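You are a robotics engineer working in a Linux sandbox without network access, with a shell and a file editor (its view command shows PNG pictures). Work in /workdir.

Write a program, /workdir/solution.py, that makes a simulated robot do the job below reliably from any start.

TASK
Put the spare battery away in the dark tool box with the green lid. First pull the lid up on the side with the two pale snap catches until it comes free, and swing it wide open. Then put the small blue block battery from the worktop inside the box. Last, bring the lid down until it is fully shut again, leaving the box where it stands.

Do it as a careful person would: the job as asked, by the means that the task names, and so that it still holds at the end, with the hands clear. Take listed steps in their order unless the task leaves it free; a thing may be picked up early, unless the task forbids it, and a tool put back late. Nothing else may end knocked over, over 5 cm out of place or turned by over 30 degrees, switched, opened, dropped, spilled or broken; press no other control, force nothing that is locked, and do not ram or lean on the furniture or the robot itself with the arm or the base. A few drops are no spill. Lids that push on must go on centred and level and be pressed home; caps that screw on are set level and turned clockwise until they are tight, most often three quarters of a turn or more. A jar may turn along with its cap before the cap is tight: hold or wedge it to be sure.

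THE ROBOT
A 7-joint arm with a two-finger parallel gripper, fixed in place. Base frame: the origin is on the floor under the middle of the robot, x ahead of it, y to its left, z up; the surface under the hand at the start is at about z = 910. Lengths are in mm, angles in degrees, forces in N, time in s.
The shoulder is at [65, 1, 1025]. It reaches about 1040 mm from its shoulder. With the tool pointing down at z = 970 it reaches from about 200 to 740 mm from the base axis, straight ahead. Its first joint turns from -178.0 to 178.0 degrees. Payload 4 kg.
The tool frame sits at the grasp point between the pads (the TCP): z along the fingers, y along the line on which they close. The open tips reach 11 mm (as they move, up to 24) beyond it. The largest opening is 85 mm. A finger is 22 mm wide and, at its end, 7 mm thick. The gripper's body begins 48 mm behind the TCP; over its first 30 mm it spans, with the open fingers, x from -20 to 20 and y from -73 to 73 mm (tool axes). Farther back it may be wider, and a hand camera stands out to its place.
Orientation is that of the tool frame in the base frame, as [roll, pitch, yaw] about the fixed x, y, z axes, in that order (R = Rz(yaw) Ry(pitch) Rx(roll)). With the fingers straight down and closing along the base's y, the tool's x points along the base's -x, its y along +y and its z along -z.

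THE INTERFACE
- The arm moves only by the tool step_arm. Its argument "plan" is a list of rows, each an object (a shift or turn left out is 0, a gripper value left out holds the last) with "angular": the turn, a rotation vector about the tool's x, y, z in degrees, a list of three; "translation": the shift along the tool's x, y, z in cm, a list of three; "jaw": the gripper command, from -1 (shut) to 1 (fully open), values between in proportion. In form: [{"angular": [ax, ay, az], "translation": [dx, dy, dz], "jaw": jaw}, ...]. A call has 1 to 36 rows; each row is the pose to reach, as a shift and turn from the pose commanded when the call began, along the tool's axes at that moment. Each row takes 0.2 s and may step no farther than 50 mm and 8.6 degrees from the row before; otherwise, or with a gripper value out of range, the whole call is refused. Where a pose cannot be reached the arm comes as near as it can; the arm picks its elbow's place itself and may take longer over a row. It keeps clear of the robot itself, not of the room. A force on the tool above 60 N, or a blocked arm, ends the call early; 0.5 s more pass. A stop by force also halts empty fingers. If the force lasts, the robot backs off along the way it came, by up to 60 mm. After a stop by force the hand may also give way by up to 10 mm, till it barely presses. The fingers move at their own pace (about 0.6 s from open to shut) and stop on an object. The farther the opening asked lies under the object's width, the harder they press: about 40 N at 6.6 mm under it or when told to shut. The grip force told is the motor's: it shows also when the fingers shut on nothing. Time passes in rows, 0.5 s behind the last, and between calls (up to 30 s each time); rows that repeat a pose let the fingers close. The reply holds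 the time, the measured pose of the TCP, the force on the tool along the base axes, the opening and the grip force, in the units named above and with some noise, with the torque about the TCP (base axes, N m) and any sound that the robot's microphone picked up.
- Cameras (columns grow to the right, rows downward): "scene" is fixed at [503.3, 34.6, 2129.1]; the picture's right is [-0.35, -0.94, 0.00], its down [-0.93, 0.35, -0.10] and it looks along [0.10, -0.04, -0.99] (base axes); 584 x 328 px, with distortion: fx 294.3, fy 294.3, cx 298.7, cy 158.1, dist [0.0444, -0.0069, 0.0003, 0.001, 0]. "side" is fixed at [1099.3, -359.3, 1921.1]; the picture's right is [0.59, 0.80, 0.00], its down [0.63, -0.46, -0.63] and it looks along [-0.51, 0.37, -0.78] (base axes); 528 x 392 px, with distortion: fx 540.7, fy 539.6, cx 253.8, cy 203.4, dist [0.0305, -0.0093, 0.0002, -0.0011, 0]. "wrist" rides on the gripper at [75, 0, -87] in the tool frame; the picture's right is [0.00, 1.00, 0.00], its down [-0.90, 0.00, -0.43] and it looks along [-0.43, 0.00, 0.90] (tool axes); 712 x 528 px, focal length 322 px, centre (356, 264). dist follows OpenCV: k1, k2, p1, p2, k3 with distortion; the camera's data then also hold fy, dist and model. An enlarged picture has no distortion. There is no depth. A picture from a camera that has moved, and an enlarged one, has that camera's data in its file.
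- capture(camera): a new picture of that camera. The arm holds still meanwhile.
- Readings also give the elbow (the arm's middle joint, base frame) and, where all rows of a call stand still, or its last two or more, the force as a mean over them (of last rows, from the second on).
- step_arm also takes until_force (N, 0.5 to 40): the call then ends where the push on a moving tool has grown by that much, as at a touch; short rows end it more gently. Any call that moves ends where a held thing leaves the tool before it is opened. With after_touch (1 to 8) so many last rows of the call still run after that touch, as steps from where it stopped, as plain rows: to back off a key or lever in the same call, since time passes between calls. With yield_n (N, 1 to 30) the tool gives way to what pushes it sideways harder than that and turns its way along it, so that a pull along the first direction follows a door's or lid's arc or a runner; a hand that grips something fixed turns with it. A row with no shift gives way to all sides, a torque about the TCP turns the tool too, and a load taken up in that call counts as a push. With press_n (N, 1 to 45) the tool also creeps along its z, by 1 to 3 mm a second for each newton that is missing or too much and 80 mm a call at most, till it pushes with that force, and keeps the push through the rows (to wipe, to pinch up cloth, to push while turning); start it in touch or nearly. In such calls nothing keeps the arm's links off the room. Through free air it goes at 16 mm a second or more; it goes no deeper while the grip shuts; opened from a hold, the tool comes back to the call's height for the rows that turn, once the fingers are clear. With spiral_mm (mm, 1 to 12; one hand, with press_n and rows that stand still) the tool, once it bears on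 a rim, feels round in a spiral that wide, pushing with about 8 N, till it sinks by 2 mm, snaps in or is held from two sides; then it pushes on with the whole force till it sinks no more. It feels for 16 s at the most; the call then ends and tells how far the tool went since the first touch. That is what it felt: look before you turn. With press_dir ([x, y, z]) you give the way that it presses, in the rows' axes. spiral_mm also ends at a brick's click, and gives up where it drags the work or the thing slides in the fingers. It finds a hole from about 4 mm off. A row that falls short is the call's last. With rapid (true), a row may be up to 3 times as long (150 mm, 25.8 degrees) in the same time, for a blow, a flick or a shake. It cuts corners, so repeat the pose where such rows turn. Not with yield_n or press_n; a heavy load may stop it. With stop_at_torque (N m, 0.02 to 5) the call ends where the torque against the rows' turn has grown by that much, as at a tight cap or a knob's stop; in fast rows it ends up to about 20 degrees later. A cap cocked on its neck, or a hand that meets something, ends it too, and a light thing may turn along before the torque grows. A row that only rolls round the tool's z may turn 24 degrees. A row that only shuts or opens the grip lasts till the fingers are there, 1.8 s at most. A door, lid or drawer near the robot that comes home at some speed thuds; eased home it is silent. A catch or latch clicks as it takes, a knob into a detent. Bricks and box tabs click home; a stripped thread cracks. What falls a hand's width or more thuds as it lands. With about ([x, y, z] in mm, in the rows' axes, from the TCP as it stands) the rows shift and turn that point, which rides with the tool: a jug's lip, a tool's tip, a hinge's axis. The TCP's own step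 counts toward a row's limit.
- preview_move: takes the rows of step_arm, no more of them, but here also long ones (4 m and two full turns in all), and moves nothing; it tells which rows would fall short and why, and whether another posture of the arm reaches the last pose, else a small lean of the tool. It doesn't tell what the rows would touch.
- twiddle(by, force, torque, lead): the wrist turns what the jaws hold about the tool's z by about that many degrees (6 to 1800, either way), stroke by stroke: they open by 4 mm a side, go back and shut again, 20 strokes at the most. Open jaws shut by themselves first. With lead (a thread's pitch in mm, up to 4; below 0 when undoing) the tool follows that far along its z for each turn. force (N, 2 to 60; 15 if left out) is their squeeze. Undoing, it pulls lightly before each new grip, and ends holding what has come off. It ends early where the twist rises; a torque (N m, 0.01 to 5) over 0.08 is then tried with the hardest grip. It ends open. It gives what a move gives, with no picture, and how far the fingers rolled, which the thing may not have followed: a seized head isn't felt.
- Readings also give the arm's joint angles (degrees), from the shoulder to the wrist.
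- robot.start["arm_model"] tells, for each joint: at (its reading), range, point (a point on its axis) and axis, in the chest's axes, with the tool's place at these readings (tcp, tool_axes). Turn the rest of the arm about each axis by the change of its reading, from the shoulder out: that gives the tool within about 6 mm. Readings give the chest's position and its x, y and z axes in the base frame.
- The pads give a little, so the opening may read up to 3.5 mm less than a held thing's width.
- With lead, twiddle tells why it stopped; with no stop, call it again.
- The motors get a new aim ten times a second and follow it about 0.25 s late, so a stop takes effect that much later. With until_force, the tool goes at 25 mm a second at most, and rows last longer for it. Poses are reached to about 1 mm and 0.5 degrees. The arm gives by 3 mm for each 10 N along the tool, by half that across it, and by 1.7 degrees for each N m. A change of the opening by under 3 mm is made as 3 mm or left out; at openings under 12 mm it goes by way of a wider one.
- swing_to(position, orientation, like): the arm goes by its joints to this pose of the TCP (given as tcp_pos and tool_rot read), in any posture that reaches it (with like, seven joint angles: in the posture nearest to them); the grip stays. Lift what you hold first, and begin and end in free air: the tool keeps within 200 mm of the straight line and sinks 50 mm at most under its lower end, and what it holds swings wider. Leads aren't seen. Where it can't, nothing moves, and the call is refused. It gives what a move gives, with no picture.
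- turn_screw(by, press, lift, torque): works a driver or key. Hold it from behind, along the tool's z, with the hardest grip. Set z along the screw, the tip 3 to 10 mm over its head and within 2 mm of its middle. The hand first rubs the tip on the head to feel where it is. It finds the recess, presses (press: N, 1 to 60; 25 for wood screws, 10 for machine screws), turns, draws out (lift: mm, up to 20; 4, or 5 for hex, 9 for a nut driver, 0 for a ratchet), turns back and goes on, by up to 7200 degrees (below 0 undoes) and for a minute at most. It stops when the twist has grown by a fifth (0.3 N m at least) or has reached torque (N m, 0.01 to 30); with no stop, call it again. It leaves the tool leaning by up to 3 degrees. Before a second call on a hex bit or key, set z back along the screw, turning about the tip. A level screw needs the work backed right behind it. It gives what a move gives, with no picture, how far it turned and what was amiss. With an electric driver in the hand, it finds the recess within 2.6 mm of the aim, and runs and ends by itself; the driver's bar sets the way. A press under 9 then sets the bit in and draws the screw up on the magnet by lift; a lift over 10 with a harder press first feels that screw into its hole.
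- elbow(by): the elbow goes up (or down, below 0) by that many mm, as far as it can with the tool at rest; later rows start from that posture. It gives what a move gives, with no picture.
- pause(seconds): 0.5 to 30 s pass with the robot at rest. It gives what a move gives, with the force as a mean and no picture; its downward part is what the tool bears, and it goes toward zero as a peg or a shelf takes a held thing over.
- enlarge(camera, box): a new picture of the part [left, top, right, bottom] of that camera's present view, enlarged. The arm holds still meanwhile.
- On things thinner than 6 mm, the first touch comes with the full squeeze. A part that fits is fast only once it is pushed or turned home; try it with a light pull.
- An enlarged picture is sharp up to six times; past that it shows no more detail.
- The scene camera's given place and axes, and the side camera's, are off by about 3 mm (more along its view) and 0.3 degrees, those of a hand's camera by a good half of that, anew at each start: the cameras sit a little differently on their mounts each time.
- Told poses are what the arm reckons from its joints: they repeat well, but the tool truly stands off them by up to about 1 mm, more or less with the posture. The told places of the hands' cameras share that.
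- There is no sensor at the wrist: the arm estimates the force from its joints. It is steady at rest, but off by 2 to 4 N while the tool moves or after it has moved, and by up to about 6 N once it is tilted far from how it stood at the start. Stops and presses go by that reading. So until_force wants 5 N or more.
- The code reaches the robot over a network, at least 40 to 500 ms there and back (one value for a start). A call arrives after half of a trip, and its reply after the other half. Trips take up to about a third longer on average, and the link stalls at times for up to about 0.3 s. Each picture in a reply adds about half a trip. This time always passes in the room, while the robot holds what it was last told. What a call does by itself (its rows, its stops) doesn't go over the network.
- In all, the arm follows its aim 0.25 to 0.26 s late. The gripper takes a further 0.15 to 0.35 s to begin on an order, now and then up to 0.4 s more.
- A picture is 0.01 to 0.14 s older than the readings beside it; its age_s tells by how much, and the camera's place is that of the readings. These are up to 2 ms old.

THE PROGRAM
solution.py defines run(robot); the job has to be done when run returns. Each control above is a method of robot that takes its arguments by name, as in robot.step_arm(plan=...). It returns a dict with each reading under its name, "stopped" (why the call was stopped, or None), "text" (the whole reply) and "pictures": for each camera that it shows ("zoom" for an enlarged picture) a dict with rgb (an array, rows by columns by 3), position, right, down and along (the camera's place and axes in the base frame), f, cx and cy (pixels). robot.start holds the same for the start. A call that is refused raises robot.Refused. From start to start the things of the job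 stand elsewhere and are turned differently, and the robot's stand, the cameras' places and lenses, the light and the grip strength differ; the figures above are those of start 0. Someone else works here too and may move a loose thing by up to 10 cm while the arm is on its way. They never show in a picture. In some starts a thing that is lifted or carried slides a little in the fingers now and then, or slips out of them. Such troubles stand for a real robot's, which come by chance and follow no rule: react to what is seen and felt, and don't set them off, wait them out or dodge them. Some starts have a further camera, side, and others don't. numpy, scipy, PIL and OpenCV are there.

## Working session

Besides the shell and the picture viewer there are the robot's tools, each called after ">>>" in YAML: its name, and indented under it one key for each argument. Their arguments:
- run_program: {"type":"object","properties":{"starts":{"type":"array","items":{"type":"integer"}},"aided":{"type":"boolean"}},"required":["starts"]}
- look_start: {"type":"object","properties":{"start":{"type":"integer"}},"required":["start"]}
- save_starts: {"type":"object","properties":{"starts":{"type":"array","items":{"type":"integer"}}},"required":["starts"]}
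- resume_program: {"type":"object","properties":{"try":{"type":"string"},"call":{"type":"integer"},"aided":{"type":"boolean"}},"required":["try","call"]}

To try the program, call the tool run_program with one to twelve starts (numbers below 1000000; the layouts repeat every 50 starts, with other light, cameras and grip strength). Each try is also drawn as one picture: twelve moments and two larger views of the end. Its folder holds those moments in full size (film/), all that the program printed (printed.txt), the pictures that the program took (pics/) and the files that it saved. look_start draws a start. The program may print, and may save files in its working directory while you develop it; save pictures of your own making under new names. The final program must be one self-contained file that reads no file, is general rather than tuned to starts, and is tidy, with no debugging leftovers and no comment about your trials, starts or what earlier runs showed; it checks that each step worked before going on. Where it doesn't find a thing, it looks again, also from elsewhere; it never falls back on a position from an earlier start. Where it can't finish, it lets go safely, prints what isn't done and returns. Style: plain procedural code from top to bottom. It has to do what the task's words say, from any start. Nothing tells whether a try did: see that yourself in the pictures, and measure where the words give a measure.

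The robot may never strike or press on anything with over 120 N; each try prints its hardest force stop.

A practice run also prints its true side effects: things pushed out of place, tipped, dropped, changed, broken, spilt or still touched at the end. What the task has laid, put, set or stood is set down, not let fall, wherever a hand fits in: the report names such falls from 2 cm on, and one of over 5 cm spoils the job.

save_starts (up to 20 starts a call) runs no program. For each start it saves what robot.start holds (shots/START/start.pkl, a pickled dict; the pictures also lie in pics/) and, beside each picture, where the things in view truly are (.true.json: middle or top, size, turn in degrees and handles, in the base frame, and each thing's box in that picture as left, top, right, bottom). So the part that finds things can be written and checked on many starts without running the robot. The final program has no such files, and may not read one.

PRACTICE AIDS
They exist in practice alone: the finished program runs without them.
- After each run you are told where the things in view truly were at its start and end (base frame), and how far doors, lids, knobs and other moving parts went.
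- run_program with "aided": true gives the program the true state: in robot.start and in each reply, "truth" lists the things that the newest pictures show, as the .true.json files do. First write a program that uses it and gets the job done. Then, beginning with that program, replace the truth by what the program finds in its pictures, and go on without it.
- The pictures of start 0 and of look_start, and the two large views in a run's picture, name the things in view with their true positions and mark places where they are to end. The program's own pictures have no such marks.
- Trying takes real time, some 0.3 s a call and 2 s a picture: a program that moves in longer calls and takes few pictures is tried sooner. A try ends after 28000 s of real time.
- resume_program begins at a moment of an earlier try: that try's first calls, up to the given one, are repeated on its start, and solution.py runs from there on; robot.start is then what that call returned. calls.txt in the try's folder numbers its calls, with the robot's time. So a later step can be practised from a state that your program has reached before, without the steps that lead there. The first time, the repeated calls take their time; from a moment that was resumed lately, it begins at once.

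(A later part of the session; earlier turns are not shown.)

>>> run_program:
  starts: [470,471,472,473,474,475,476,477,478,479]

```text
start 470: the program ran to its end; ended at 263 s after 121 calls; force stops 0; side effects: none; picture: runs/082_start470/film.png
truly, at the start (base frame, mm): tool box lid middle [683.0, -123.0, 1077.0], turned to -0.0 degrees (shut 0.0, open 105.0); new battery middle [408.0, 166.0, 918.0], turned -18.0 degrees; tool box middle [682.0, -122.0, 971.0], turned 31.0 degrees
truly, at the end (base frame, mm): tool box lid middle [682.0, -122.0, 1077.0], turned to -0.0 degrees (shut 0.0, open 105.0); new battery middle [653.0, -139.0, 922.0], turned -149.0 degrees; tool box middle [682.0, -121.0, 971.0], turned 31.0 degrees
truly, parts that move: tool box lid turns from 0 (shut) to 105 (open) degrees: -0 at the start, -0 to 105 on the way, -0 at the end; cutlery drawer slides from 0 (shut) to 430 (open) mm: 0 at the start, 0 to 0 on the way, 0 at the end; microwave door turns from 0 (shut) to 95 (open) degrees: 0 at the start, 0 to 0 on the way, 0 at the end; microwave time dial turns from 0 (shut) to 300 (open) degrees: 0 at the start, 0 to 0 on the way, 0 at the end; microwave stop button slides from 0 (shut) to 2 (open) mm: -0 at the start, -0 to -0 on the way, -0 at the end; microwave start button slides from 0 (shut) to 2 (open) mm: -0 at the start, -0 to -0 on the way, -0 at the end
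Done: the battery is in the tool box and the lid is shut.

start 471: the program ran to its end; ended at 238 s after 113 calls; force stops 0; side effects: none; picture: runs/082_start471/film.png
truly, at the start (base frame, mm): tool box lid middle [788.0, -60.0, 1077.0], turned to -0.0 degrees (shut 0.0, open 105.0); new battery middle [396.0, 264.0, 918.0], turned 176.0 degrees; tool box middle [788.0, -61.0, 971.0], turned 165.0 degrees
truly, at the end (base frame, mm): tool box lid middle [789.0, -58.0, 1077.0], turned to -0.0 degrees (shut 0.0, open 105.0); new battery middle [721.0, -38.0, 922.0], turned -15.0 degrees; tool box middle [789.0, -59.0, 971.0], turned 165.0 degrees
truly, parts that move: tool box lid turns from 0 (shut) to 105 (open) degrees: -0 at the start, -0 to 105 on the way, -0 at the end; cutlery drawer slides from 0 (shut) to 430 (open) mm: 0 at the start, 0 to 0 on the way, 0 at the end; microwave door turns from 0 (shut) to 95 (open) degrees: 0 at the start, 0 to 0 on the way, 0 at the end; microwave stop button slides from 0 (shut) to 2 (open) mm: -0 at the start, -0 to -0 on the way, -0 at the end; microwave time dial turns from 0 (shut) to 300 (open) degrees: 0 at the start, 0 to 0 on the way, 0 at the end; microwave start button slides from 0 (shut) to 2 (open) mm: -0 at the start, -0 to -0 on the way, -0 at the end; back side wall socket switch turns from 0 (shut) to 16 (open) degrees: 16 at the start, 16 to 16 on the way, 16 at the end; plate drawer slides from 0 (shut) to 430 (open) mm: 0 at the start, 0 to 0 on the way, 0 at the end
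Done: the battery is in the tool box and the lid is shut.

start 472: the program ran to its end; ended at 277 s after 149 calls; force stops 0; side effects: none; picture: runs/082_start472/film.png
truly, at the start (base frame, mm): tool box lid middle [725.0, -209.0, 1077.0], turned to -0.0 degrees (shut 0.0, open 105.0); new battery middle [545.0, 27.0, 918.0], turned -126.0 degrees; tool box middle [725.0, -208.0, 971.0], turned 17.0 degrees; kitchen roll middle [730.0, -460.0, 1042.0], turned -90.0 degrees; roasting trivet middle [745.0, 200.0, 922.0], turned -90.0 degrees
truly, at the end (base frame, mm): tool box lid middle [724.0, -208.0, 1077.0], turned to -0.0 degrees (shut 0.0, open 105.0); new battery middle [658.0, -240.0, 922.0], turned -13.0 degrees; tool box middle [724.0, -207.0, 971.0], turned 17.0 degrees
truly, parts that move: tool box lid turns from 0 (shut) to 105 (open) degrees: -0 at the start, -0 to 105 on the way, -0 at the end; microwave door turns from 0 (shut) to 95 (open) degrees: 0 at the start, 0 to 0 on the way, 0 at the end; microwave time dial turns from 0 (shut) to 300 (open) degrees: 0 at the start, 0 to 0 on the way, 0 at the end; microwave stop button slides from 0 (shut) to 2 (open) mm: -0 at the start, -0 to -0 on the way, -0 at the end; front side wall socket switch turns from 0 (shut) to 16 (open) degrees: 16 at the start, 16 to 16 on the way, 16 at the end; back side wall socket switch turns from 0 (shut) to 16 (open) degrees: 16 at the start, 16 to 16 on the way, 16 at the end; cutlery drawer slides from 0 (shut) to 430 (open) mm: 0 at the start, 0 to 0 on the way, 0 at the end; pepper mill head turns from 0 (shut) to 360 (open) degrees: -0 at the start, -0 to -0 on the way, -0 at the end
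The lip could not be used, so the lid was moved by its carrying handle.
The lip could not be used, so the lid was moved by its carrying handle.
Done: the battery is in the tool box and the lid is shut.

start 473: the program ran to its end; ended at 196 s after 113 calls; force stops 0; side effects: none; picture: runs/082_start473/film.png
truly, at the start (base frame, mm): tool box lid middle [811.0, -93.0, 1077.0], turned to -0.0 degrees (shut 0.0, open 105.0); new battery middle [465.0, 436.0, 918.0], turned 179.0 degrees; tool box middle [811.0, -94.0, 971.0], turned -175.0 degrees; roasting trivet middle [795.0, 250.0, 922.0], turned -90.0 degrees; utensil drawer middle [665.0, -246.0, 800.0], slid to 0.0 (shut 0.0, open 430.0)
truly, at the end (base frame, mm): tool box lid middle [811.0, -94.0, 1077.0], turned to -0.0 degrees (shut 0.0, open 105.0); new battery middle [734.0, -102.0, 922.0], turned -175.0 degrees; tool box middle [811.0, -95.0, 971.0], turned -175.0 degrees
truly, parts that move: tool box lid turns from 0 (shut) to 105 (open) degrees: -0 at the start, -0 to 105 on the way, -0 at the end; utensil drawer slides from 0 (shut) to 430 (open) mm: 0 at the start, 0 to 0 on the way, 0 at the end; cutlery drawer slides from 0 (shut) to 430 (open) mm: 0 at the start, 0 to 0 on the way, 0 at the end; microwave door turns from 0 (shut) to 95 (open) degrees: 0 at the start, 0 to 0 on the way, 0 at the end; microwave time dial turns from 0 (shut) to 300 (open) degrees: 0 at the start, 0 to 0 on the way, 0 at the end; microwave start button slides from 0 (shut) to 2 (open) mm: -0 at the start, -0 to -0 on the way, -0 at the end; plate drawer slides from 0 (shut) to 430 (open) mm: 0 at the start, 0 to 0 on the way, 0 at the end; tea towel drawer slides from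 0 (shut) to 430 (open) mm: 0 at the start, 0 to 0 on the way, 0 at the end
Done: the battery is in the tool box and the lid is shut.

start 474: the program ran to its end; ended at 265 s after 141 calls; force stops 0; side effects: none; picture: runs/082_start474/film.png
truly, at the start (base frame, mm): tool box lid middle [604.0, -222.0, 1077.0], turned to -0.0 degrees (shut 0.0, open 105.0); new battery middle [643.0, -18.0, 918.0], turned 95.0 degrees; tool box middle [604.0, -221.0, 971.0], turned -15.0 degrees; roasting trivet middle [745.0, 150.0, 922.0], turned -90.0 degrees; wire trivet middle [720.0, 400.0, 921.0], turned -90.0 degrees
truly, at the end (base frame, mm): tool box lid middle [604.0, -221.0, 1077.0], turned to -0.0 degrees (shut 0.0, open 105.0); new battery middle [619.0, -220.0, 922.0], turned 165.0 degrees; tool box middle [604.0, -220.0, 971.0], turned -15.0 degrees
truly, parts that move: tool box lid turns from 0 (shut) to 105 (open) degrees: -0 at the start, -0 to 105 on the way, -0 at the end; microwave door turns from 0 (shut) to 95 (open) degrees: 0 at the start, 0 to 0 on the way, 0 at the end
Done: the battery is in the tool box and the lid is shut.

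start 475: the program ran to its end; ended at 269 s after 143 calls; force stops 0; side effects: none; picture: runs/082_start475/film.png
truly, at the start (base frame, mm): tool box lid middle [766.0, -161.0, 1077.0], turned to -0.0 degrees (shut 0.0, open 105.0); new battery middle [699.0, 10.0, 918.0], turned 155.0 degrees; tool box middle [766.0, -160.0, 971.0], turned -5.0 degrees; utensil drawer middle [665.0, -296.0, 800.0], slid to 0.0 (shut 0.0, open 430.0)
truly, at the end (base frame, mm): tool box lid middle [766.0, -161.0, 1077.0], turned to -0.0 degrees (shut 0.0, open 105.0); new battery middle [691.0, -156.0, 922.0], turned 175.0 degrees; tool box middle [766.0, -160.0, 971.0], turned -5.0 degrees
truly, parts that move: tool box lid turns from 0 (shut) to 105 (open) degrees: -0 at the start, -0 to 105 on the way, -0 at the end; utensil drawer slides from 0 (shut) to 430 (open) mm: 0 at the start, 0 to 0 on the way, 0 at the end; front side wall socket switch turns from 0 (shut) to 16 (open) degrees: 16 at the start, 16 to 16 on the way, 16 at the end; back side wall socket switch turns from 0 (shut) to 16 (open) degrees: 16 at the start, 16 to 16 on the way, 16 at the end; microwave door turns from 0 (shut) to 95 (open) degrees: 0 at the start, 0 to 0 on the way, 0 at the end
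Done: the battery is in the tool box and the lid is shut.

start 476: the program ran to its end; ended at 221 s after 105 calls; force stops 0; side effects: none; picture: runs/082_start476/film.png
truly, at the start (base frame, mm): tool box lid middle [667.0, -149.0, 1077.0], turned to -0.0 degrees (shut 0.0, open 105.0); new battery middle [455.0, 303.0, 918.0], turned -35.0 degrees; tool box middle [667.0, -150.0, 971.0], turned 165.0 degrees; utensil drawer middle [565.0, -246.0, 800.0], slid to 0.0 (shut 0.0, open 430.0)
truly, at the end (base frame, mm): tool box lid middle [668.0, -148.0, 1077.0], turned to -0.0 degrees (shut 0.0, open 105.0); new battery middle [642.0, -125.0, 922.0], turned -150.0 degrees; tool box middle [668.0, -149.0, 971.0], turned 165.0 degrees
truly, parts that move: tool box lid turns from 0 (shut) to 105 (open) degrees: -0 at the start, -0 to 104 on the way, -0 at the end; utensil drawer slides from 0 (shut) to 430 (open) mm: 0 at the start, 0 to 0 on the way, 0 at the end; cutlery drawer slides from 0 (shut) to 430 (open) mm: 0 at the start, 0 to 0 on the way, 0 at the end; microwave door turns from 0 (shut) to 95 (open) degrees: 0 at the start, 0 to 0 on the way, 0 at the end; microwave stop button slides from 0 (shut) to 2 (open) mm: -0 at the start, -0 to -0 on the way, -0 at the end; microwave time dial turns from 0 (shut) to 300 (open) degrees: 0 at the start, 0 to 0 on the way, 0 at the end; microwave start button slides from 0 (shut) to 2 (open) mm: -0 at the start, -0 to -0 on the way, -0 at the end; front side wall socket switch turns from 0 (shut) to 16 (open) degrees: 16 at the start, 16 to 16 on the way, 16 at the end
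Done: the battery is in the tool box and the lid is shut.

start 477: the program ran to its end; ended at 198 s after 110 calls; force stops 0; side effects: none; picture: runs/082_start477/film.png
truly, at the start (base frame, mm): tool box lid middle [772.0, -106.0, 1077.0], turned to -0.0 degrees (shut 0.0, open 105.0); new battery middle [549.0, 42.0, 918.0], turned 163.0 degrees; tool box middle [772.0, -107.0, 971.0], turned 180.0 degrees
truly, at the end (base frame, mm): tool box lid middle [772.0, -107.0, 1077.0], turned to -0.0 degrees (shut 0.0, open 105.0); new battery middle [696.0, -108.0, 922.0], turned 180.0 degrees; tool box middle [772.0, -108.0, 971.0], turned 180.0 degrees
truly, parts that move: tool box lid turns from 0 (shut) to 105 (open) degrees: -0 at the start, -0 to 105 on the way, -0 at the end; microwave door turns from 0 (shut) to 95 (open) degrees: 0 at the start, 0 to 0 on the way, 0 at the end; microwave time dial turns from 0 (shut) to 300 (open) degrees: 0 at the start, 0 to 0 on the way, 0 at the end; microwave stop button slides from 0 (shut) to 2 (open) mm: -0 at the start, -0 to -0 on the way, -0 at the end; microwave start button slides from 0 (shut) to 2 (open) mm: -0 at the start, -0 to -0 on the way, -0 at the end
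Done: the battery is in the tool box and the lid is shut.

start 478: the program ran to its end; ended at 245 s after 119 calls; force stops 0; side effects: none; picture: runs/082_start478/film.png
truly, at the start (base frame, mm): tool box lid middle [557.0, -176.0, 1077.0], turned to -0.0 degrees (shut 0.0, open 105.0); new battery middle [367.0, 254.0, 918.0], turned 175.0 degrees; tool box middle [557.0, -175.0, 971.0], turned 10.0 degrees; roasting trivet middle [695.0, 200.0, 922.0], turned -90.0 degrees; kitchen roll middle [680.0, -460.0, 1042.0], turned -90.0 degrees
truly, at the end (base frame, mm): tool box lid middle [557.0, -171.0, 1077.0], turned to -0.0 degrees (shut 0.0, open 105.0); new battery middle [554.0, -154.0, 922.0], turned 57.0 degrees; tool box middle [557.0, -170.0, 971.0], turned 11.0 degrees
truly, parts that move: tool box lid turns from 0 (shut) to 105 (open) degrees: -0 at the start, -0 to 105 on the way, -0 at the end; microwave door turns from 0 (shut) to 95 (open) degrees: 0 at the start, 0 to 0 on the way, 0 at the end; cutlery drawer slides from 0 (shut) to 430 (open) mm: 0 at the start, 0 to 0 on the way, 0 at the end
Done: the battery is in the tool box and the lid is shut.

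start 479: the program ran to its end; ended at 333 s after 164 calls; force stops 0; side effects: none; picture: runs/082_start479/film.png
truly, at the start (base frame, mm): tool box lid middle [599.0, -174.0, 1077.0], turned to -0.0 degrees (shut 0.0, open 105.0); new battery middle [475.0, 215.0, 918.0], turned 151.0 degrees; tool box middle [599.0, -173.0, 971.0], turned 23.0 degrees; roasting trivet middle [745.0, 200.0, 922.0], turned -90.0 degrees
truly, at the end (base frame, mm): tool box lid middle [601.0, -170.0, 1077.0], turned to -0.0 degrees (shut 0.0, open 105.0); new battery middle [593.0, -151.0, 922.0], turned 53.0 degrees; tool box middle [600.0, -169.0, 971.0], turned 23.0 degrees
truly, parts that move: tool box lid turns from 0 (shut) to 105 (open) degrees: -0 at the start, -0 to 105 on the way, -0 at the end; microwave door turns from 0 (shut) to 95 (open) degrees: 0 at the start, 0 to 0 on the way, 0 at the end; microwave stop button slides from 0 (shut) to 2 (open) mm: -0 at the start, -0 to -0 on the way, -0 at the end; microwave time dial turns from 0 (shut) to 300 (open) degrees: 0 at the start, 0 to 0 on the way, 0 at the end; microwave start button slides from 0 (shut) to 2 (open) mm: -0 at the start, -0 to -0 on the way, -0 at the end; cutlery drawer slides from 0 (shut) to 430 (open) mm: 0 at the start, 0 to 0 on the way, 0 at the end
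Done: the battery is in the tool box and the lid is shut.
```

>>> run_program:
  starts: [480,481,482,483,484,485,486,487,488,489]

```text
start 480: the program ran to its end; ended at 301 s after 131 calls; force stops 0; side effects: none; picture: runs/083_start480/film.png
truly, at the start (base frame, mm): tool box lid middle [785.0, -31.0, 1077.0], turned to -0.0 degrees (shut 0.0, open 105.0); new battery middle [506.0, 373.0, 918.0], turned -46.0 degrees; tool box middle [785.0, -30.0, 971.0], turned -3.0 degrees
truly, at the end (base frame, mm): tool box lid middle [785.0, -31.0, 1077.0], turned to -0.0 degrees (shut 0.0, open 105.0); new battery middle [711.0, -40.0, 922.0], turned -33.0 degrees; tool box middle [785.0, -30.0, 971.0], turned -3.0 degrees
truly, parts that move: tool box lid turns from 0 (shut) to 105 (open) degrees: -0 at the start, -0 to 105 on the way, -0 at the end; pepper mill head turns from 0 (shut) to 360 (open) degrees: -0 at the start, -0 to -0 on the way, -0 at the end; microwave door turns from 0 (shut) to 95 (open) degrees: 0 at the start, 0 to 0 on the way, 0 at the end; hob front right knob turns from 0 (shut) to 160 (open) degrees: 0 at the start, 0 to 0 on the way, 0 at the end; hob back right knob turns from 0 (shut) to 160 (open) degrees: 0 at the start, 0 to 0 on the way, 0 at the end; hob back left knob turns from 0 (shut) to 160 (open) degrees: 0 at the start, 0 to 0 on the way, 0 at the end
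Done: the battery is in the tool box and the lid is shut.

start 481: the program ran to its end; ended at 284 s after 146 calls; force stops 0; side effects: none; picture: runs/083_start481/film.png
truly, at the start (base frame, mm): tool box lid middle [676.0, -150.0, 1077.0], turned to -0.0 degrees (shut 0.0, open 105.0); new battery middle [461.0, 240.0, 918.0], turned 170.0 degrees; tool box middle [676.0, -151.0, 971.0], turned -159.0 degrees
truly, at the end (base frame, mm): tool box lid middle [677.0, -150.0, 1077.0], turned to -0.0 degrees (shut 0.0, open 105.0); new battery middle [669.0, -171.0, 922.0], turned 170.0 degrees; tool box middle [677.0, -151.0, 971.0], turned -159.0 degrees
truly, parts that move: tool box lid turns from 0 (shut) to 105 (open) degrees: -0 at the start, -0 to 105 on the way, -0 at the end; microwave door turns from 0 (shut) to 95 (open) degrees: 0 at the start, 0 to 0 on the way, 0 at the end; cutlery drawer slides from 0 (shut) to 430 (open) mm: 0 at the start, 0 to 0 on the way, 0 at the end; pepper mill head turns from 0 (shut) to 360 (open) degrees: -0 at the start, -0 to -0 on the way, -0 at the end; hob front right knob turns from 0 (shut) to 160 (open) degrees: 0 at the start, 0 to 0 on the way, 0 at the end; hob back right knob turns from 0 (shut) to 160 (open) degrees: 0 at the start, 0 to 0 on the way, 0 at the end; hob back left knob turns from 0 (shut) to 160 (open) degrees: 0 at the start, 0 to 0 on the way, 0 at the end; hob front left knob turns from 0 (shut) to 160 (open) degrees: 0 at the start, 0 to 0 on the way, 0 at the end
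Done: the battery is in the tool box and the lid is shut.

start 482: the program ran to its end; ended at 382 s after 185 calls; force stops 0; side effects: none; picture: runs/083_start482/film.png
truly, at the start (base frame, mm): tool box lid middle [573.0, -78.0, 1077.0], turned to -0.0 degrees (shut 0.0, open 105.0); new battery middle [436.0, 258.0, 918.0], turned -61.0 degrees; tool box middle [574.0, -78.0, 971.0], turned -78.0 degrees
truly, at the end (base frame, mm): tool box lid middle [577.0, -77.0, 1077.0], turned to -0.0 degrees (shut 0.0, open 105.0); new battery middle [591.0, -75.0, 922.0], turned -123.0 degrees; tool box middle [578.0, -77.0, 971.0], turned -78.0 degrees
truly, parts that move: tool box lid turns from 0 (shut) to 105 (open) degrees: -0 at the start, -0 to 105 on the way, -0 at the end; cutlery drawer slides from 0 (shut) to 430 (open) mm: 0 at the start, 0 to 0 on the way, 0 at the end; utensil drawer slides from 0 (shut) to 430 (open) mm: 0 at the start, 0 to 0 on the way, 0 at the end; microwave door turns from 0 (shut) to 95 (open) degrees: 0 at the start, 0 to 0 on the way, 0 at the end; microwave time dial turns from 0 (shut) to 300 (open) degrees: 0 at the start, 0 to 0 on the way, 0 at the end; microwave stop button slides from 0 (shut) to 2 (open) mm: -0 at the start, -0 to -0 on the way, -0 at the end; plate drawer slides from 0 (shut) to 430 (open) mm: 0 at the start, 0 to 0 on the way, 0 at the end; tea towel drawer slides from 0 (shut) to 430 (open) mm: 0 at the start, 0 to 0 on the way, 0 at the end
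Done: the battery is in the tool box and the lid is shut.

start 483: the program ran to its end; ended at 223 s after 115 calls; force stops 0; side effects: none; picture: runs/083_start483/film.png
truly, at the start (base frame, mm): tool box lid middle [690.0, -271.0, 1077.0], turned to -0.0 degrees (shut 0.0, open 105.0); new battery middle [385.0, -138.0, 918.0], turned -66.0 degrees; tool box middle [690.0, -272.0, 971.0], turned 170.0 degrees; roasting trivet middle [695.0, 150.0, 922.0], turned -90.0 degrees; cutlery drawer middle [565.0, 229.0, 800.0], slid to 0.0 (shut 0.0, open 430.0)
truly, at the end (base frame, mm): tool box lid middle [690.0, -271.0, 1077.0], turned to -0.0 degrees (shut 0.0, open 105.0); new battery middle [630.0, -263.0, 922.0], turned 170.0 degrees; tool box middle [690.0, -272.0, 971.0], turned 170.0 degrees
truly, parts that move: tool box lid turns from 0 (shut) to 105 (open) degrees: -0 at the start, -0 to 97.9 on the way, -0 at the end; cutlery drawer slides from 0 (shut) to 430 (open) mm: 0 at the start, 0 to 0 on the way, 0 at the end; front side wall socket switch turns from 0 (shut) to 16 (open) degrees: 16 at the start, 16 to 16 on the way, 16 at the end; back side wall socket switch turns from 0 (shut) to 16 (open) degrees: 16 at the start, 16 to 16 on the way, 16 at the end; microwave door turns from 0 (shut) to 95 (open) degrees: 0 at the start, 0 to 0 on the way, 0 at the end; microwave time dial turns from 0 (shut) to 300 (open) degrees: 0 at the start, 0 to 0 on the way, 0 at the end; microwave stop button slides from 0 (shut) to 2 (open) mm: -0 at the start, -0 to -0 on the way, -0 at the end; microwave start button slides from 0 (shut) to 2 (open) mm: -0 at the start, -0 to -0 on the way, -0 at the end
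Done: the battery is in the tool box and the lid is shut.

start 484: the program ran to its end; ended at 337 s after 144 calls; force stops 0; side effects: none; picture: runs/083_start484/film.png
truly, at the start (base frame, mm): tool box lid middle [724.0, -121.0, 1077.0], turned to -0.0 degrees (shut 0.0, open 105.0); new battery middle [484.0, 81.0, 918.0], turned -49.0 degrees; tool box middle [723.0, -121.0, 971.0], turned 89.0 degrees
truly, at the end (base frame, mm): tool box lid middle [730.0, -122.0, 1077.0], turned to -0.0 degrees (shut 0.0, open 105.0); new battery middle [753.0, -98.0, 922.0], turned -75.0 degrees; tool box middle [729.0, -122.0, 971.0], turned 89.0 degrees
truly, parts that move: tool box lid turns from 0 (shut) to 105 (open) degrees: -0 at the start, -0 to 105 on the way, -0 at the end; pepper mill head turns from 0 (shut) to 360 (open) degrees: -0 at the start, -0 to -0 on the way, -0 at the end; microwave door turns from 0 (shut) to 95 (open) degrees: 0 at the start, 0 to 0 on the way, 0 at the end; cutlery drawer slides from 0 (shut) to 430 (open) mm: 0 at the start, 0 to 0 on the way, 0 at the end; hob front right knob turns from 0 (shut) to 160 (open) degrees: 0 at the start, 0 to 0 on the way, 0 at the end
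The lip could not be used, so the lid was moved by its carrying handle.
The arm does not reach the box's floor, so the battery was let go a little above it.
The lip could not be used, so the lid was moved by its carrying handle.
Done: the battery is in the tool box and the lid is shut.

start 485: the program ran to its end; ended at 339 s after 173 calls; force stops 0; side effects: none; picture: runs/083_start485/film.png
truly, at the start (base frame, mm): tool box lid middle [774.0, -240.0, 1077.0], turned to -0.0 degrees (shut 0.0, open 105.0); new battery middle [632.0, -21.0, 918.0], turned 143.0 degrees; tool box middle [774.0, -241.0, 971.0], turned -159.0 degrees; roasting trivet middle [795.0, 150.0, 922.0], turned -90.0 degrees; cutlery drawer middle [665.0, 229.0, 800.0], slid to 0.0 (shut 0.0, open 430.0)
truly, at the end (base frame, mm): tool box lid middle [775.0, -242.0, 1077.0], turned to -0.0 degrees (shut 0.0, open 105.0); new battery middle [696.0, -285.0, 922.0], turned 156.0 degrees; tool box middle [775.0, -243.0, 971.0], turned -159.0 degrees
truly, parts that move: tool box lid turns from 0 (shut) to 105 (open) degrees: -0 at the start, -0 to 105 on the way, -0 at the end; cutlery drawer slides from 0 (shut) to 430 (open) mm: 0 at the start, 0 to 0 on the way, 0 at the end; microwave door turns from 0 (shut) to 95 (open) degrees: 0 at the start, 0 to 0 on the way, 0 at the end; microwave stop button slides from 0 (shut) to 2 (open) mm: -0 at the start, -0 to -0 on the way, -0 at the end; microwave time dial turns from 0 (shut) to 300 (open) degrees: 0 at the start, 0 to 0 on the way, 0 at the end; microwave start button slides from 0 (shut) to 2 (open) mm: -0 at the start, -0 to -0 on the way, -0 at the end; front side wall socket switch turns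 from 0 (shut) to 16 (open) degrees: 16 at the start, 16 to 16 on the way, 16 at the end; back side wall socket switch turns from 0 (shut) to 16 (open) degrees: 16 at the start, 16 to 16 on the way, 16 at the end
Done: the battery is in the tool box and the lid is shut.

start 486: the program ran to its end; ended at 239 s after 122 calls; force stops 0; side effects: none; picture: runs/083_start486/film.png
truly, at the start (base frame, mm): tool box lid middle [607.0, -145.0, 1077.0], turned to -0.0 degrees (shut 0.0, open 105.0); new battery middle [463.0, 186.0, 918.0], turned -149.0 degrees; tool box middle [608.0, -144.0, 971.0], turned -42.0 degrees
truly, at the end (base frame, mm): tool box lid middle [609.0, -143.0, 1077.0], turned to -0.0 degrees (shut 0.0, open 105.0); new battery middle [590.0, -140.0, 922.0], turned -88.0 degrees; tool box middle [609.0, -142.0, 971.0], turned -42.0 degrees
truly, parts that move: tool box lid turns from 0 (shut) to 105 (open) degrees: -0 at the start, -0 to 105 on the way, -0 at the end; cutlery drawer slides from 0 (shut) to 430 (open) mm: 0 at the start, 0 to 0 on the way, 0 at the end; microwave door turns from 0 (shut) to 95 (open) degrees: 0 at the start, 0 to 0 on the way, 0 at the end
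Done: the battery is in the tool box and the lid is shut.

start 487: the program ran to its end; ended at 367 s after 186 calls; force stops 0; side effects: none; picture: runs/083_start487/film.png
truly, at the start (base frame, mm): tool box lid middle [829.0, -124.0, 1077.0], turned to -0.0 degrees (shut 0.0, open 105.0); new battery middle [524.0, 226.0, 918.0], turned -76.0 degrees; tool box middle [829.0, -125.0, 971.0], turned -166.0 degrees
truly, at the end (base frame, mm): tool box lid middle [824.0, -125.0, 1077.0], turned to -0.0 degrees (shut 0.0, open 105.0); new battery middle [780.0, -137.0, 922.0], turned -166.0 degrees; tool box middle [825.0, -126.0, 971.0], turned -166.0 degrees
truly, parts that move: tool box lid turns from 0 (shut) to 105 (open) degrees: -0 at the start, -0 to 105 on the way, -0 at the end; cutlery drawer slides from 0 (shut) to 430 (open) mm: 0 at the start, 0 to 0 on the way, 0 at the end; utensil drawer slides from 0 (shut) to 430 (open) mm: 0 at the start, 0 to 0 on the way, 0 at the end; microwave door turns from 0 (shut) to 95 (open) degrees: 0 at the start, 0 to 0 on the way, 0 at the end; microwave stop button slides from 0 (shut) to 2 (open) mm: -0 at the start, -0 to -0 on the way, -0 at the end; microwave time dial turns from 0 (shut) to 300 (open) degrees: 0 at the start, 0 to 0 on the way, 0 at the end; microwave start button slides from 0 (shut) to 2 (open) mm: -0 at the start, -0 to -0 on the way, -0 at the end; pepper mill head turns from 0 (shut) to 360 (open) degrees: -0 at the start, -0 to -0 on the way, -0 at the end
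The battery slipped out of the fingers.
Done: the battery is in the tool box and the lid is shut.

start 488: the program ran to its end; ended at 312 s after 149 calls; force stops 0; side effects: none; picture: runs/083_start488/film.png
truly, at the start (base frame, mm): tool box lid middle [595.0, -211.0, 1077.0], turned to -0.0 degrees (shut 0.0, open 105.0); new battery middle [596.0, 50.0, 918.0], turned 125.0 degrees; tool box middle [595.0, -210.0, 971.0], turned 6.0 degrees; roasting trivet middle [745.0, 200.0, 922.0], turned -90.0 degrees
truly, at the end (base frame, mm): tool box lid middle [596.0, -210.0, 1077.0], turned to -0.0 degrees (shut 0.0, open 105.0); new battery middle [594.0, -213.0, 922.0], turned -174.0 degrees; tool box middle [595.0, -209.0, 971.0], turned 6.0 degrees
truly, parts that move: tool box lid turns from 0 (shut) to 105 (open) degrees: -0 at the start, -0 to 105 on the way, -0 at the end; microwave door turns from 0 (shut) to 95 (open) degrees: 0 at the start, 0 to 0 on the way, 0 at the end; microwave time dial turns from 0 (shut) to 300 (open) degrees: 0 at the start, 0 to 0 on the way, 0 at the end; microwave stop button slides from 0 (shut) to 2 (open) mm: -0 at the start, -0 to -0 on the way, -0 at the end; front side wall socket switch turns from 0 (shut) to 16 (open) degrees: 16 at the start, 16 to 16 on the way, 16 at the end; back side wall socket switch turns from 0 (shut) to 16 (open) degrees: 16 at the start, 16 to 16 on the way, 16 at the end; microwave start button slides from 0 (shut) to 2 (open) mm: -0 at the start, -0 to -0 on the way, -0 at the end
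Done: the battery is in the tool box and the lid is shut.

start 489: the program ran to its end; ended at 217 s after 105 calls; force stops 0; side effects: none; picture: runs/083_start489/film.png
truly, at the start (base frame, mm): tool box lid middle [789.0, -191.0, 1077.0], turned to -0.0 degrees (shut 0.0, open 105.0); new battery middle [524.0, 58.0, 918.0], turned 101.0 degrees; tool box middle [789.0, -192.0, 971.0], turned 174.0 degrees; utensil drawer middle [615.0, -296.0, 800.0], slid to 0.0 (shut 0.0, open 430.0); roasting trivet middle [745.0, 200.0, 922.0], turned -90.0 degrees
truly, at the end (base frame, mm): tool box lid middle [789.0, -191.0, 1077.0], turned to -0.0 degrees (shut 0.0, open 105.0); new battery middle [698.0, -197.0, 922.0], turned 129.0 degrees; tool box middle [789.0, -192.0, 971.0], turned 174.0 degrees
truly, parts that move: tool box lid turns from 0 (shut) to 105 (open) degrees: -0 at the start, -0 to 105 on the way, -0 at the end; utensil drawer slides from 0 (shut) to 430 (open) mm: 0 at the start, 0 to 0 on the way, 0 at the end; cutlery drawer slides from 0 (shut) to 430 (open) mm: 0 at the start, 0 to 0 on the way, 0 at the end; microwave door turns from 0 (shut) to 95 (open) degrees: 0 at the start, 0 to 0 on the way, 0 at the end; microwave stop button slides from 0 (shut) to 2 (open) mm: -0 at the start, -0 to -0 on the way, -0 at the end; microwave time dial turns from 0 (shut) to 300 (open) degrees: 0 at the start, 0 to 0 on the way, 0 at the end; microwave start button slides from 0 (shut) to 2 (open) mm: -0 at the start, -0 to -0 on the way, -0 at the end; front side wall socket switch turns from 0 (shut) to 16 (open) degrees: 16 at the start, 16 to 16 on the way, 16 at the end
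Done: the battery is in the tool box and the lid is shut.
```

>>> run_program:
  starts: [490,491,492,493,494,495,496,497,498,499]

```text
start 490: the program ran to its end; ended at 358 s after 158 calls; force stops 0; side effects: none; picture: runs/084_start490/film.png
truly, at the start (base frame, mm): tool box lid middle [514.0, -135.0, 1077.0], turned to -0.0 degrees (shut 0.0, open 105.0); new battery middle [420.0, 268.0, 918.0], turned -2.0 degrees; tool box middle [513.0, -135.0, 971.0], turned 78.0 degrees; roasting trivet middle [695.0, 200.0, 922.0], turned -90.0 degrees
truly, at the end (base frame, mm): tool box lid middle [513.0, -135.0, 1077.0], turned to -0.0 degrees (shut 0.0, open 105.0); new battery middle [514.0, -132.0, 922.0], turned 78.0 degrees; tool box middle [512.0, -135.0, 971.0], turned 78.0 degrees
truly, parts that move: tool box lid turns from 0 (shut) to 105 (open) degrees: -0 at the start, -0 to 105 on the way, -0 at the end
The lip could not be used, so the lid was moved by its carrying handle.
Done: the battery is in the tool box and the lid is shut.

start 491: the program ran to its end; ended at 261 s after 144 calls; force stops 0; side effects: none; picture: runs/084_start491/film.png
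truly, at the start (base frame, mm): tool box lid middle [647.0, -84.0, 1077.0], turned to -0.0 degrees (shut 0.0, open 105.0); new battery middle [578.0, 177.0, 918.0], turned -168.0 degrees; tool box middle [647.0, -83.0, 971.0], turned -1.0 degrees
truly, at the end (base frame, mm): tool box lid middle [647.0, -83.0, 1077.0], turned to -0.0 degrees (shut 0.0, open 105.0); new battery middle [647.0, -79.0, 922.0], turned 179.0 degrees; tool box middle [647.0, -82.0, 971.0], turned -1.0 degrees
truly, parts that move: tool box lid turns from 0 (shut) to 105 (open) degrees: -0 at the start, -0 to 105 on the way, -0 at the end; cutlery drawer slides from 0 (shut) to 430 (open) mm: 0 at the start, 0 to 0 on the way, 0 at the end; hob front right knob turns from 0 (shut) to 160 (open) degrees: 0 at the start, 0 to 0 on the way, 0 at the end; microwave door turns from 0 (shut) to 95 (open) degrees: 0 at the start, 0 to 0 on the way, 0 at the end
Done: the battery is in the tool box and the lid is shut.

start 492: the program ran to its end; ended at 236 s after 136 calls; force stops 0; side effects: none; picture: runs/084_start492/film.png
truly, at the start (base frame, mm): tool box lid middle [671.0, -195.0, 1077.0], turned to -0.0 degrees (shut 0.0, open 105.0); new battery middle [537.0, 225.0, 918.0], turned -70.0 degrees; tool box middle [671.0, -194.0, 971.0], turned -15.0 degrees; roasting trivet middle [795.0, 150.0, 922.0], turned -90.0 degrees
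truly, at the end (base frame, mm): tool box lid middle [672.0, -196.0, 1077.0], turned to -0.0 degrees (shut 0.0, open 105.0); new battery middle [670.0, -196.0, 922.0], turned 166.0 degrees; tool box middle [672.0, -195.0, 971.0], turned -15.0 degrees
truly, parts that move: tool box lid turns from 0 (shut) to 105 (open) degrees: -0 at the start, -0 to 105 on the way, -0 at the end; cutlery drawer slides from 0 (shut) to 430 (open) mm: 0 at the start, 0 to 0 on the way, 0 at the end; microwave door turns from 0 (shut) to 95 (open) degrees: 0 at the start, 0 to 0 on the way, 0 at the end; microwave time dial turns from 0 (shut) to 300 (open) degrees: 0 at the start, 0 to 0 on the way, 0 at the end; microwave stop button slides from 0 (shut) to 2 (open) mm: -0 at the start, -0 to -0 on the way, -0 at the end; microwave start button slides from 0 (shut) to 2 (open) mm: -0 at the start, -0 to -0 on the way, -0 at the end; front side wall socket switch turns from 0 (shut) to 16 (open) degrees: 16 at the start, 16 to 16 on the way, 16 at the end; back side wall socket switch turns from 0 (shut) to 16 (open) degrees: 16 at the start, 16 to 16 on the way, 16 at the end
Done: the battery is in the tool box and the lid is shut.

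start 493: the program ran to its end; ended at 314 s after 158 calls; force stops 0; side effects: none; picture: runs/084_start493/film.png
truly, at the start (base frame, mm): tool box lid middle [693.0, -183.0, 1077.0], turned to -0.0 degrees (shut 0.0, open 105.0); new battery middle [455.0, 186.0, 918.0], turned 43.0 degrees; tool box middle [693.0, -182.0, 971.0], turned 25.0 degrees; roasting trivet middle [745.0, 150.0, 922.0], turned -90.0 degrees; utensil drawer middle [615.0, -346.0, 800.0], slid to 0.0 (shut 0.0, open 430.0)
truly, at the end (base frame, mm): tool box lid middle [693.0, -182.0, 1077.0], turned to -0.0 degrees (shut 0.0, open 105.0); new battery middle [639.0, -210.0, 922.0], turned 25.0 degrees; tool box middle [693.0, -181.0, 971.0], turned 25.0 degrees
truly, parts that move: tool box lid turns from 0 (shut) to 105 (open) degrees: -0 at the start, -0 to 105 on the way, -0 at the end; utensil drawer slides from 0 (shut) to 430 (open) mm: 0 at the start, 0 to 0 on the way, 0 at the end; cutlery drawer slides from 0 (shut) to 430 (open) mm: 0 at the start, 0 to 0 on the way, 0 at the end; microwave door turns from 0 (shut) to 95 (open) degrees: 0 at the start, 0 to 0 on the way, 0 at the end; pepper mill head turns from 0 (shut) to 360 (open) degrees: -0 at the start, -0 to -0 on the way, -0 at the end; microwave stop button slides from 0 (shut) to 2 (open) mm: -0 at the start, -0 to -0 on the way, -0 at the end; microwave time dial turns from 0 (shut) to 300 (open) degrees: 0 at the start, 0 to 0 on the way, 0 at the end; microwave start button slides from 0 (shut) to 2 (open) mm: -0 at the start, -0 to -0 on the way, -0 at the end
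Done: the battery is in the tool box and the lid is shut.

start 494: the program ran to its end; ended at 315 s after 173 calls; force stops 0; side effects: none; picture: runs/084_start494/film.png
truly, at the start (base frame, mm): tool box lid middle [591.0, -76.0, 1077.0], turned to -0.0 degrees (shut 0.0, open 105.0); new battery middle [494.0, 181.0, 918.0], turned 71.0 degrees; tool box middle [591.0, -75.0, 971.0], turned 1.0 degrees
truly, at the end (base frame, mm): tool box lid middle [591.0, -75.0, 1077.0], turned to -0.0 degrees (shut 0.0, open 105.0); new battery middle [483.0, -89.0, 922.0], turned 31.0 degrees; tool box middle [591.0, -74.0, 971.0], turned 1.0 degrees
truly, parts that move: tool box lid turns from 0 (shut) to 105 (open) degrees: -0 at the start, -0 to 105 on the way, -0 at the end; cutlery drawer slides from 0 (shut) to 430 (open) mm: 0 at the start, 0 to 0 on the way, 0 at the end
The battery slipped out of the fingers.
Done: the battery is in the tool box and the lid is shut.

start 495: the program ran to its end; ended at 505 s after 238 calls; force stops 0; side effects: none; picture: runs/084_start495/film.png
truly, at the start (base frame, mm): tool box lid middle [606.0, -242.0, 1077.0], turned to -0.0 degrees (shut 0.0, open 105.0); new battery middle [566.0, -41.0, 918.0], turned -25.0 degrees; tool box middle [606.0, -241.0, 971.0], turned 17.0 degrees; roasting trivet middle [745.0, 150.0, 922.0], turned -90.0 degrees; wire trivet middle [720.0, 400.0, 921.0], turned -90.0 degrees
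truly, at the end (base frame, mm): tool box lid middle [606.0, -240.0, 1077.0], turned to -0.0 degrees (shut 0.0, open 105.0); new battery middle [610.0, -253.0, 922.0], turned -102.0 degrees; tool box middle [606.0, -239.0, 971.0], turned 17.0 degrees
truly, parts that move: tool box lid turns from 0 (shut) to 105 (open) degrees: -0 at the start, -0 to 105 on the way, -0 at the end; microwave door turns from 0 (shut) to 95 (open) degrees: 0 at the start, 0 to 0 on the way, 0 at the end; microwave stop button slides from 0 (shut) to 2 (open) mm: -0 at the start, -0 to -0 on the way, -0 at the end; microwave time dial turns from 0 (shut) to 300 (open) degrees: 0 at the start, 0 to 0 on the way, 0 at the end; microwave start button slides from 0 (shut) to 2 (open) mm: -0 at the start, -0 to -0 on the way, -0 at the end; front side wall socket switch turns from 0 (shut) to 16 (open) degrees: 16 at the start, 16 to 16 on the way, 16 at the end; cutlery drawer slides from 0 (shut) to 430 (open) mm: 0 at the start, 0 to 0 on the way, 0 at the end; utensil drawer slides from 0 (shut) to 430 (open) mm: 0 at the start, 0 to 0 on the way, 0 at the end
The battery slipped out of the fingers.
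The battery slipped out of the fingers.
The battery slipped out of the fingers.
The battery slipped out of the fingers.
Done: the battery is in the tool box and the lid is shut.

start 496: the program ran to its end; ended at 309 s after 160 calls; force stops 0; side effects: none; picture: runs/084_start496/film.png
truly, at the start (base frame, mm): tool box lid middle [635.0, -102.0, 1077.0], turned to -0.0 degrees (shut 0.0, open 105.0); new battery middle [497.0, 292.0, 918.0], turned -64.0 degrees; tool box middle [635.0, -101.0, 971.0], turned -2.0 degrees
truly, at the end (base frame, mm): tool box lid middle [635.0, -100.0, 1077.0], turned to -0.0 degrees (shut 0.0, open 105.0); new battery middle [633.0, -83.0, 922.0], turned -138.0 degrees; tool box middle [635.0, -99.0, 971.0], turned -2.0 degrees
truly, parts that move: tool box lid turns from 0 (shut) to 105 (open) degrees: -0 at the start, -0 to 105 on the way, -0 at the end; microwave start button slides from 0 (shut) to 2 (open) mm: -0 at the start, -0 to -0 on the way, -0 at the end; microwave stop button slides from 0 (shut) to 2 (open) mm: -0 at the start, -0 to -0 on the way, -0 at the end; microwave time dial turns from 0 (shut) to 300 (open) degrees: 0 at the start, 0 to 0 on the way, 0 at the end; microwave door turns from 0 (shut) to 95 (open) degrees: 0 at the start, 0 to 0 on the way, 0 at the end
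Done: the battery is in the tool box and the lid is shut.

start 497: the program ran to its end; ended at 279 s after 135 calls; force stops 0; side effects: none; picture: runs/084_start497/film.png
truly, at the start (base frame, mm): tool box lid middle [772.0, -138.0, 1077.0], turned to -0.0 degrees (shut 0.0, open 105.0); new battery middle [480.0, 248.0, 918.0], turned -127.0 degrees; tool box middle [771.0, -137.0, 971.0], turned 32.0 degrees
truly, at the end (base frame, mm): tool box lid middle [767.0, -135.0, 1077.0], turned to -0.0 degrees (shut 0.0, open 105.0); new battery middle [753.0, -136.0, 922.0], turned -149.0 degrees; tool box middle [766.0, -134.0, 971.0], turned 32.0 degrees
truly, parts that move: tool box lid turns from 0 (shut) to 105 (open) degrees: -0 at the start, -0 to 105 on the way, -0 at the end; microwave door turns from 0 (shut) to 95 (open) degrees: 0 at the start, 0 to 0 on the way, 0 at the end; pepper mill head turns from 0 (shut) to 360 (open) degrees: -0 at the start, -0 to -0 on the way, -0 at the end; microwave time dial turns from 0 (shut) to 300 (open) degrees: 0 at the start, 0 to 0 on the way, 0 at the end; microwave stop button slides from 0 (shut) to 2 (open) mm: -0 at the start, -0 to -0 on the way, -0 at the end; microwave start button slides from 0 (shut) to 2 (open) mm: -0 at the start, -0 to -0 on the way, -0 at the end
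The lip could not be used, so the lid was moved by its carrying handle.
The lip could not be used, so the lid was moved by its carrying handle.
Done: the battery is in the tool box and the lid is shut.

start 498: the program ran to its end; ended at 239 s after 107 calls; force stops 0; side effects: none; picture: runs/084_start498/film.png
truly, at the start (base frame, mm): tool box lid middle [615.0, -161.0, 1077.0], turned to -0.0 degrees (shut 0.0, open 105.0); new battery middle [394.0, 31.0, 918.0], turned 101.0 degrees; tool box middle [615.0, -162.0, 971.0], turned 176.0 degrees; roasting trivet middle [745.0, 150.0, 922.0], turned -90.0 degrees; utensil drawer middle [615.0, -346.0, 800.0], slid to 0.0 (shut 0.0, open 430.0)
truly, at the end (base frame, mm): tool box lid middle [615.0, -161.0, 1077.0], turned to -0.0 degrees (shut 0.0, open 105.0); new battery middle [616.0, -161.0, 922.0], turned -94.0 degrees; tool box middle [615.0, -162.0, 971.0], turned 176.0 degrees
truly, parts that move: tool box lid turns from 0 (shut) to 105 (open) degrees: -0 at the start, -0 to 105 on the way, -0 at the end; utensil drawer slides from 0 (shut) to 430 (open) mm: 0 at the start, 0 to 0 on the way, 0 at the end; cutlery drawer slides from 0 (shut) to 430 (open) mm: 0 at the start, 0 to 0 on the way, 0 at the end; front side wall socket switch turns from 0 (shut) to 16 (open) degrees: 16 at the start, 16 to 16 on the way, 16 at the end; back side wall socket switch turns from 0 (shut) to 16 (open) degrees: 16 at the start, 16 to 16 on the way, 16 at the end; tea towel drawer slides from 0 (shut) to 430 (open) mm: 0 at the start, 0 to 0 on the way, 0 at the end
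Done: the battery is in the tool box and the lid is shut.

start 499: the program ran to its end; ended at 289 s after 131 calls; force stops 0; side effects: none; picture: runs/084_start499/film.png
truly, at the start (base frame, mm): tool box lid middle [719.0, -160.0, 1077.0], turned to -0.0 degrees (shut 0.0, open 105.0); new battery middle [501.0, 30.0, 918.0], turned -151.0 degrees; tool box middle [719.0, -161.0, 971.0], turned 166.0 degrees; roasting trivet middle [745.0, 200.0, 922.0], turned -90.0 degrees
truly, at the end (base frame, mm): tool box lid middle [719.0, -161.0, 1077.0], turned to -0.0 degrees (shut 0.0, open 105.0); new battery middle [659.0, -125.0, 922.0], turned 121.0 degrees; tool box middle [718.0, -162.0, 971.0], turned 166.0 degrees
truly, parts that move: tool box lid turns from 0 (shut) to 105 (open) degrees: -0 at the start, -0 to 105 on the way, -0 at the end; microwave door turns from 0 (shut) to 95 (open) degrees: 0 at the start, 0 to 0 on the way, 0 at the end; microwave time dial turns from 0 (shut) to 300 (open) degrees: 0 at the start, 0 to 0 on the way, 0 at the end; microwave start button slides from 0 (shut) to 2 (open) mm: -0 at the start, -0 to -0 on the way, -0 at the end
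The battery slipped out of the fingers.
The battery slipped out of the fingers.
Done: the battery is in the tool box and the lid is shut.
```

```bash
cd /workdir && md5sum solution.py solution_v8.py.bak && ls runs | tail -15 && cat runs/084_start490/printed.txt && ls runs/084_start490
```

```text
736152f4626c7b85a68ccd0bd7dfa620  solution.py
736152f4626c7b85a68ccd0bd7dfa620  solution_v8.py.bak
083_start485
083_start486
083_start487
083_start488
083_start489
084_start490
084_start491
084_start492
084_start493
084_start494
084_start495
084_start496
084_start497
084_start498
084_start499
The lip could not be used, so the lid was moved by its carrying handle.
Done: the battery is in the tool box and the lid is shut.
calls.txt
film
film.png
pics
printed.txt
solution.py
```

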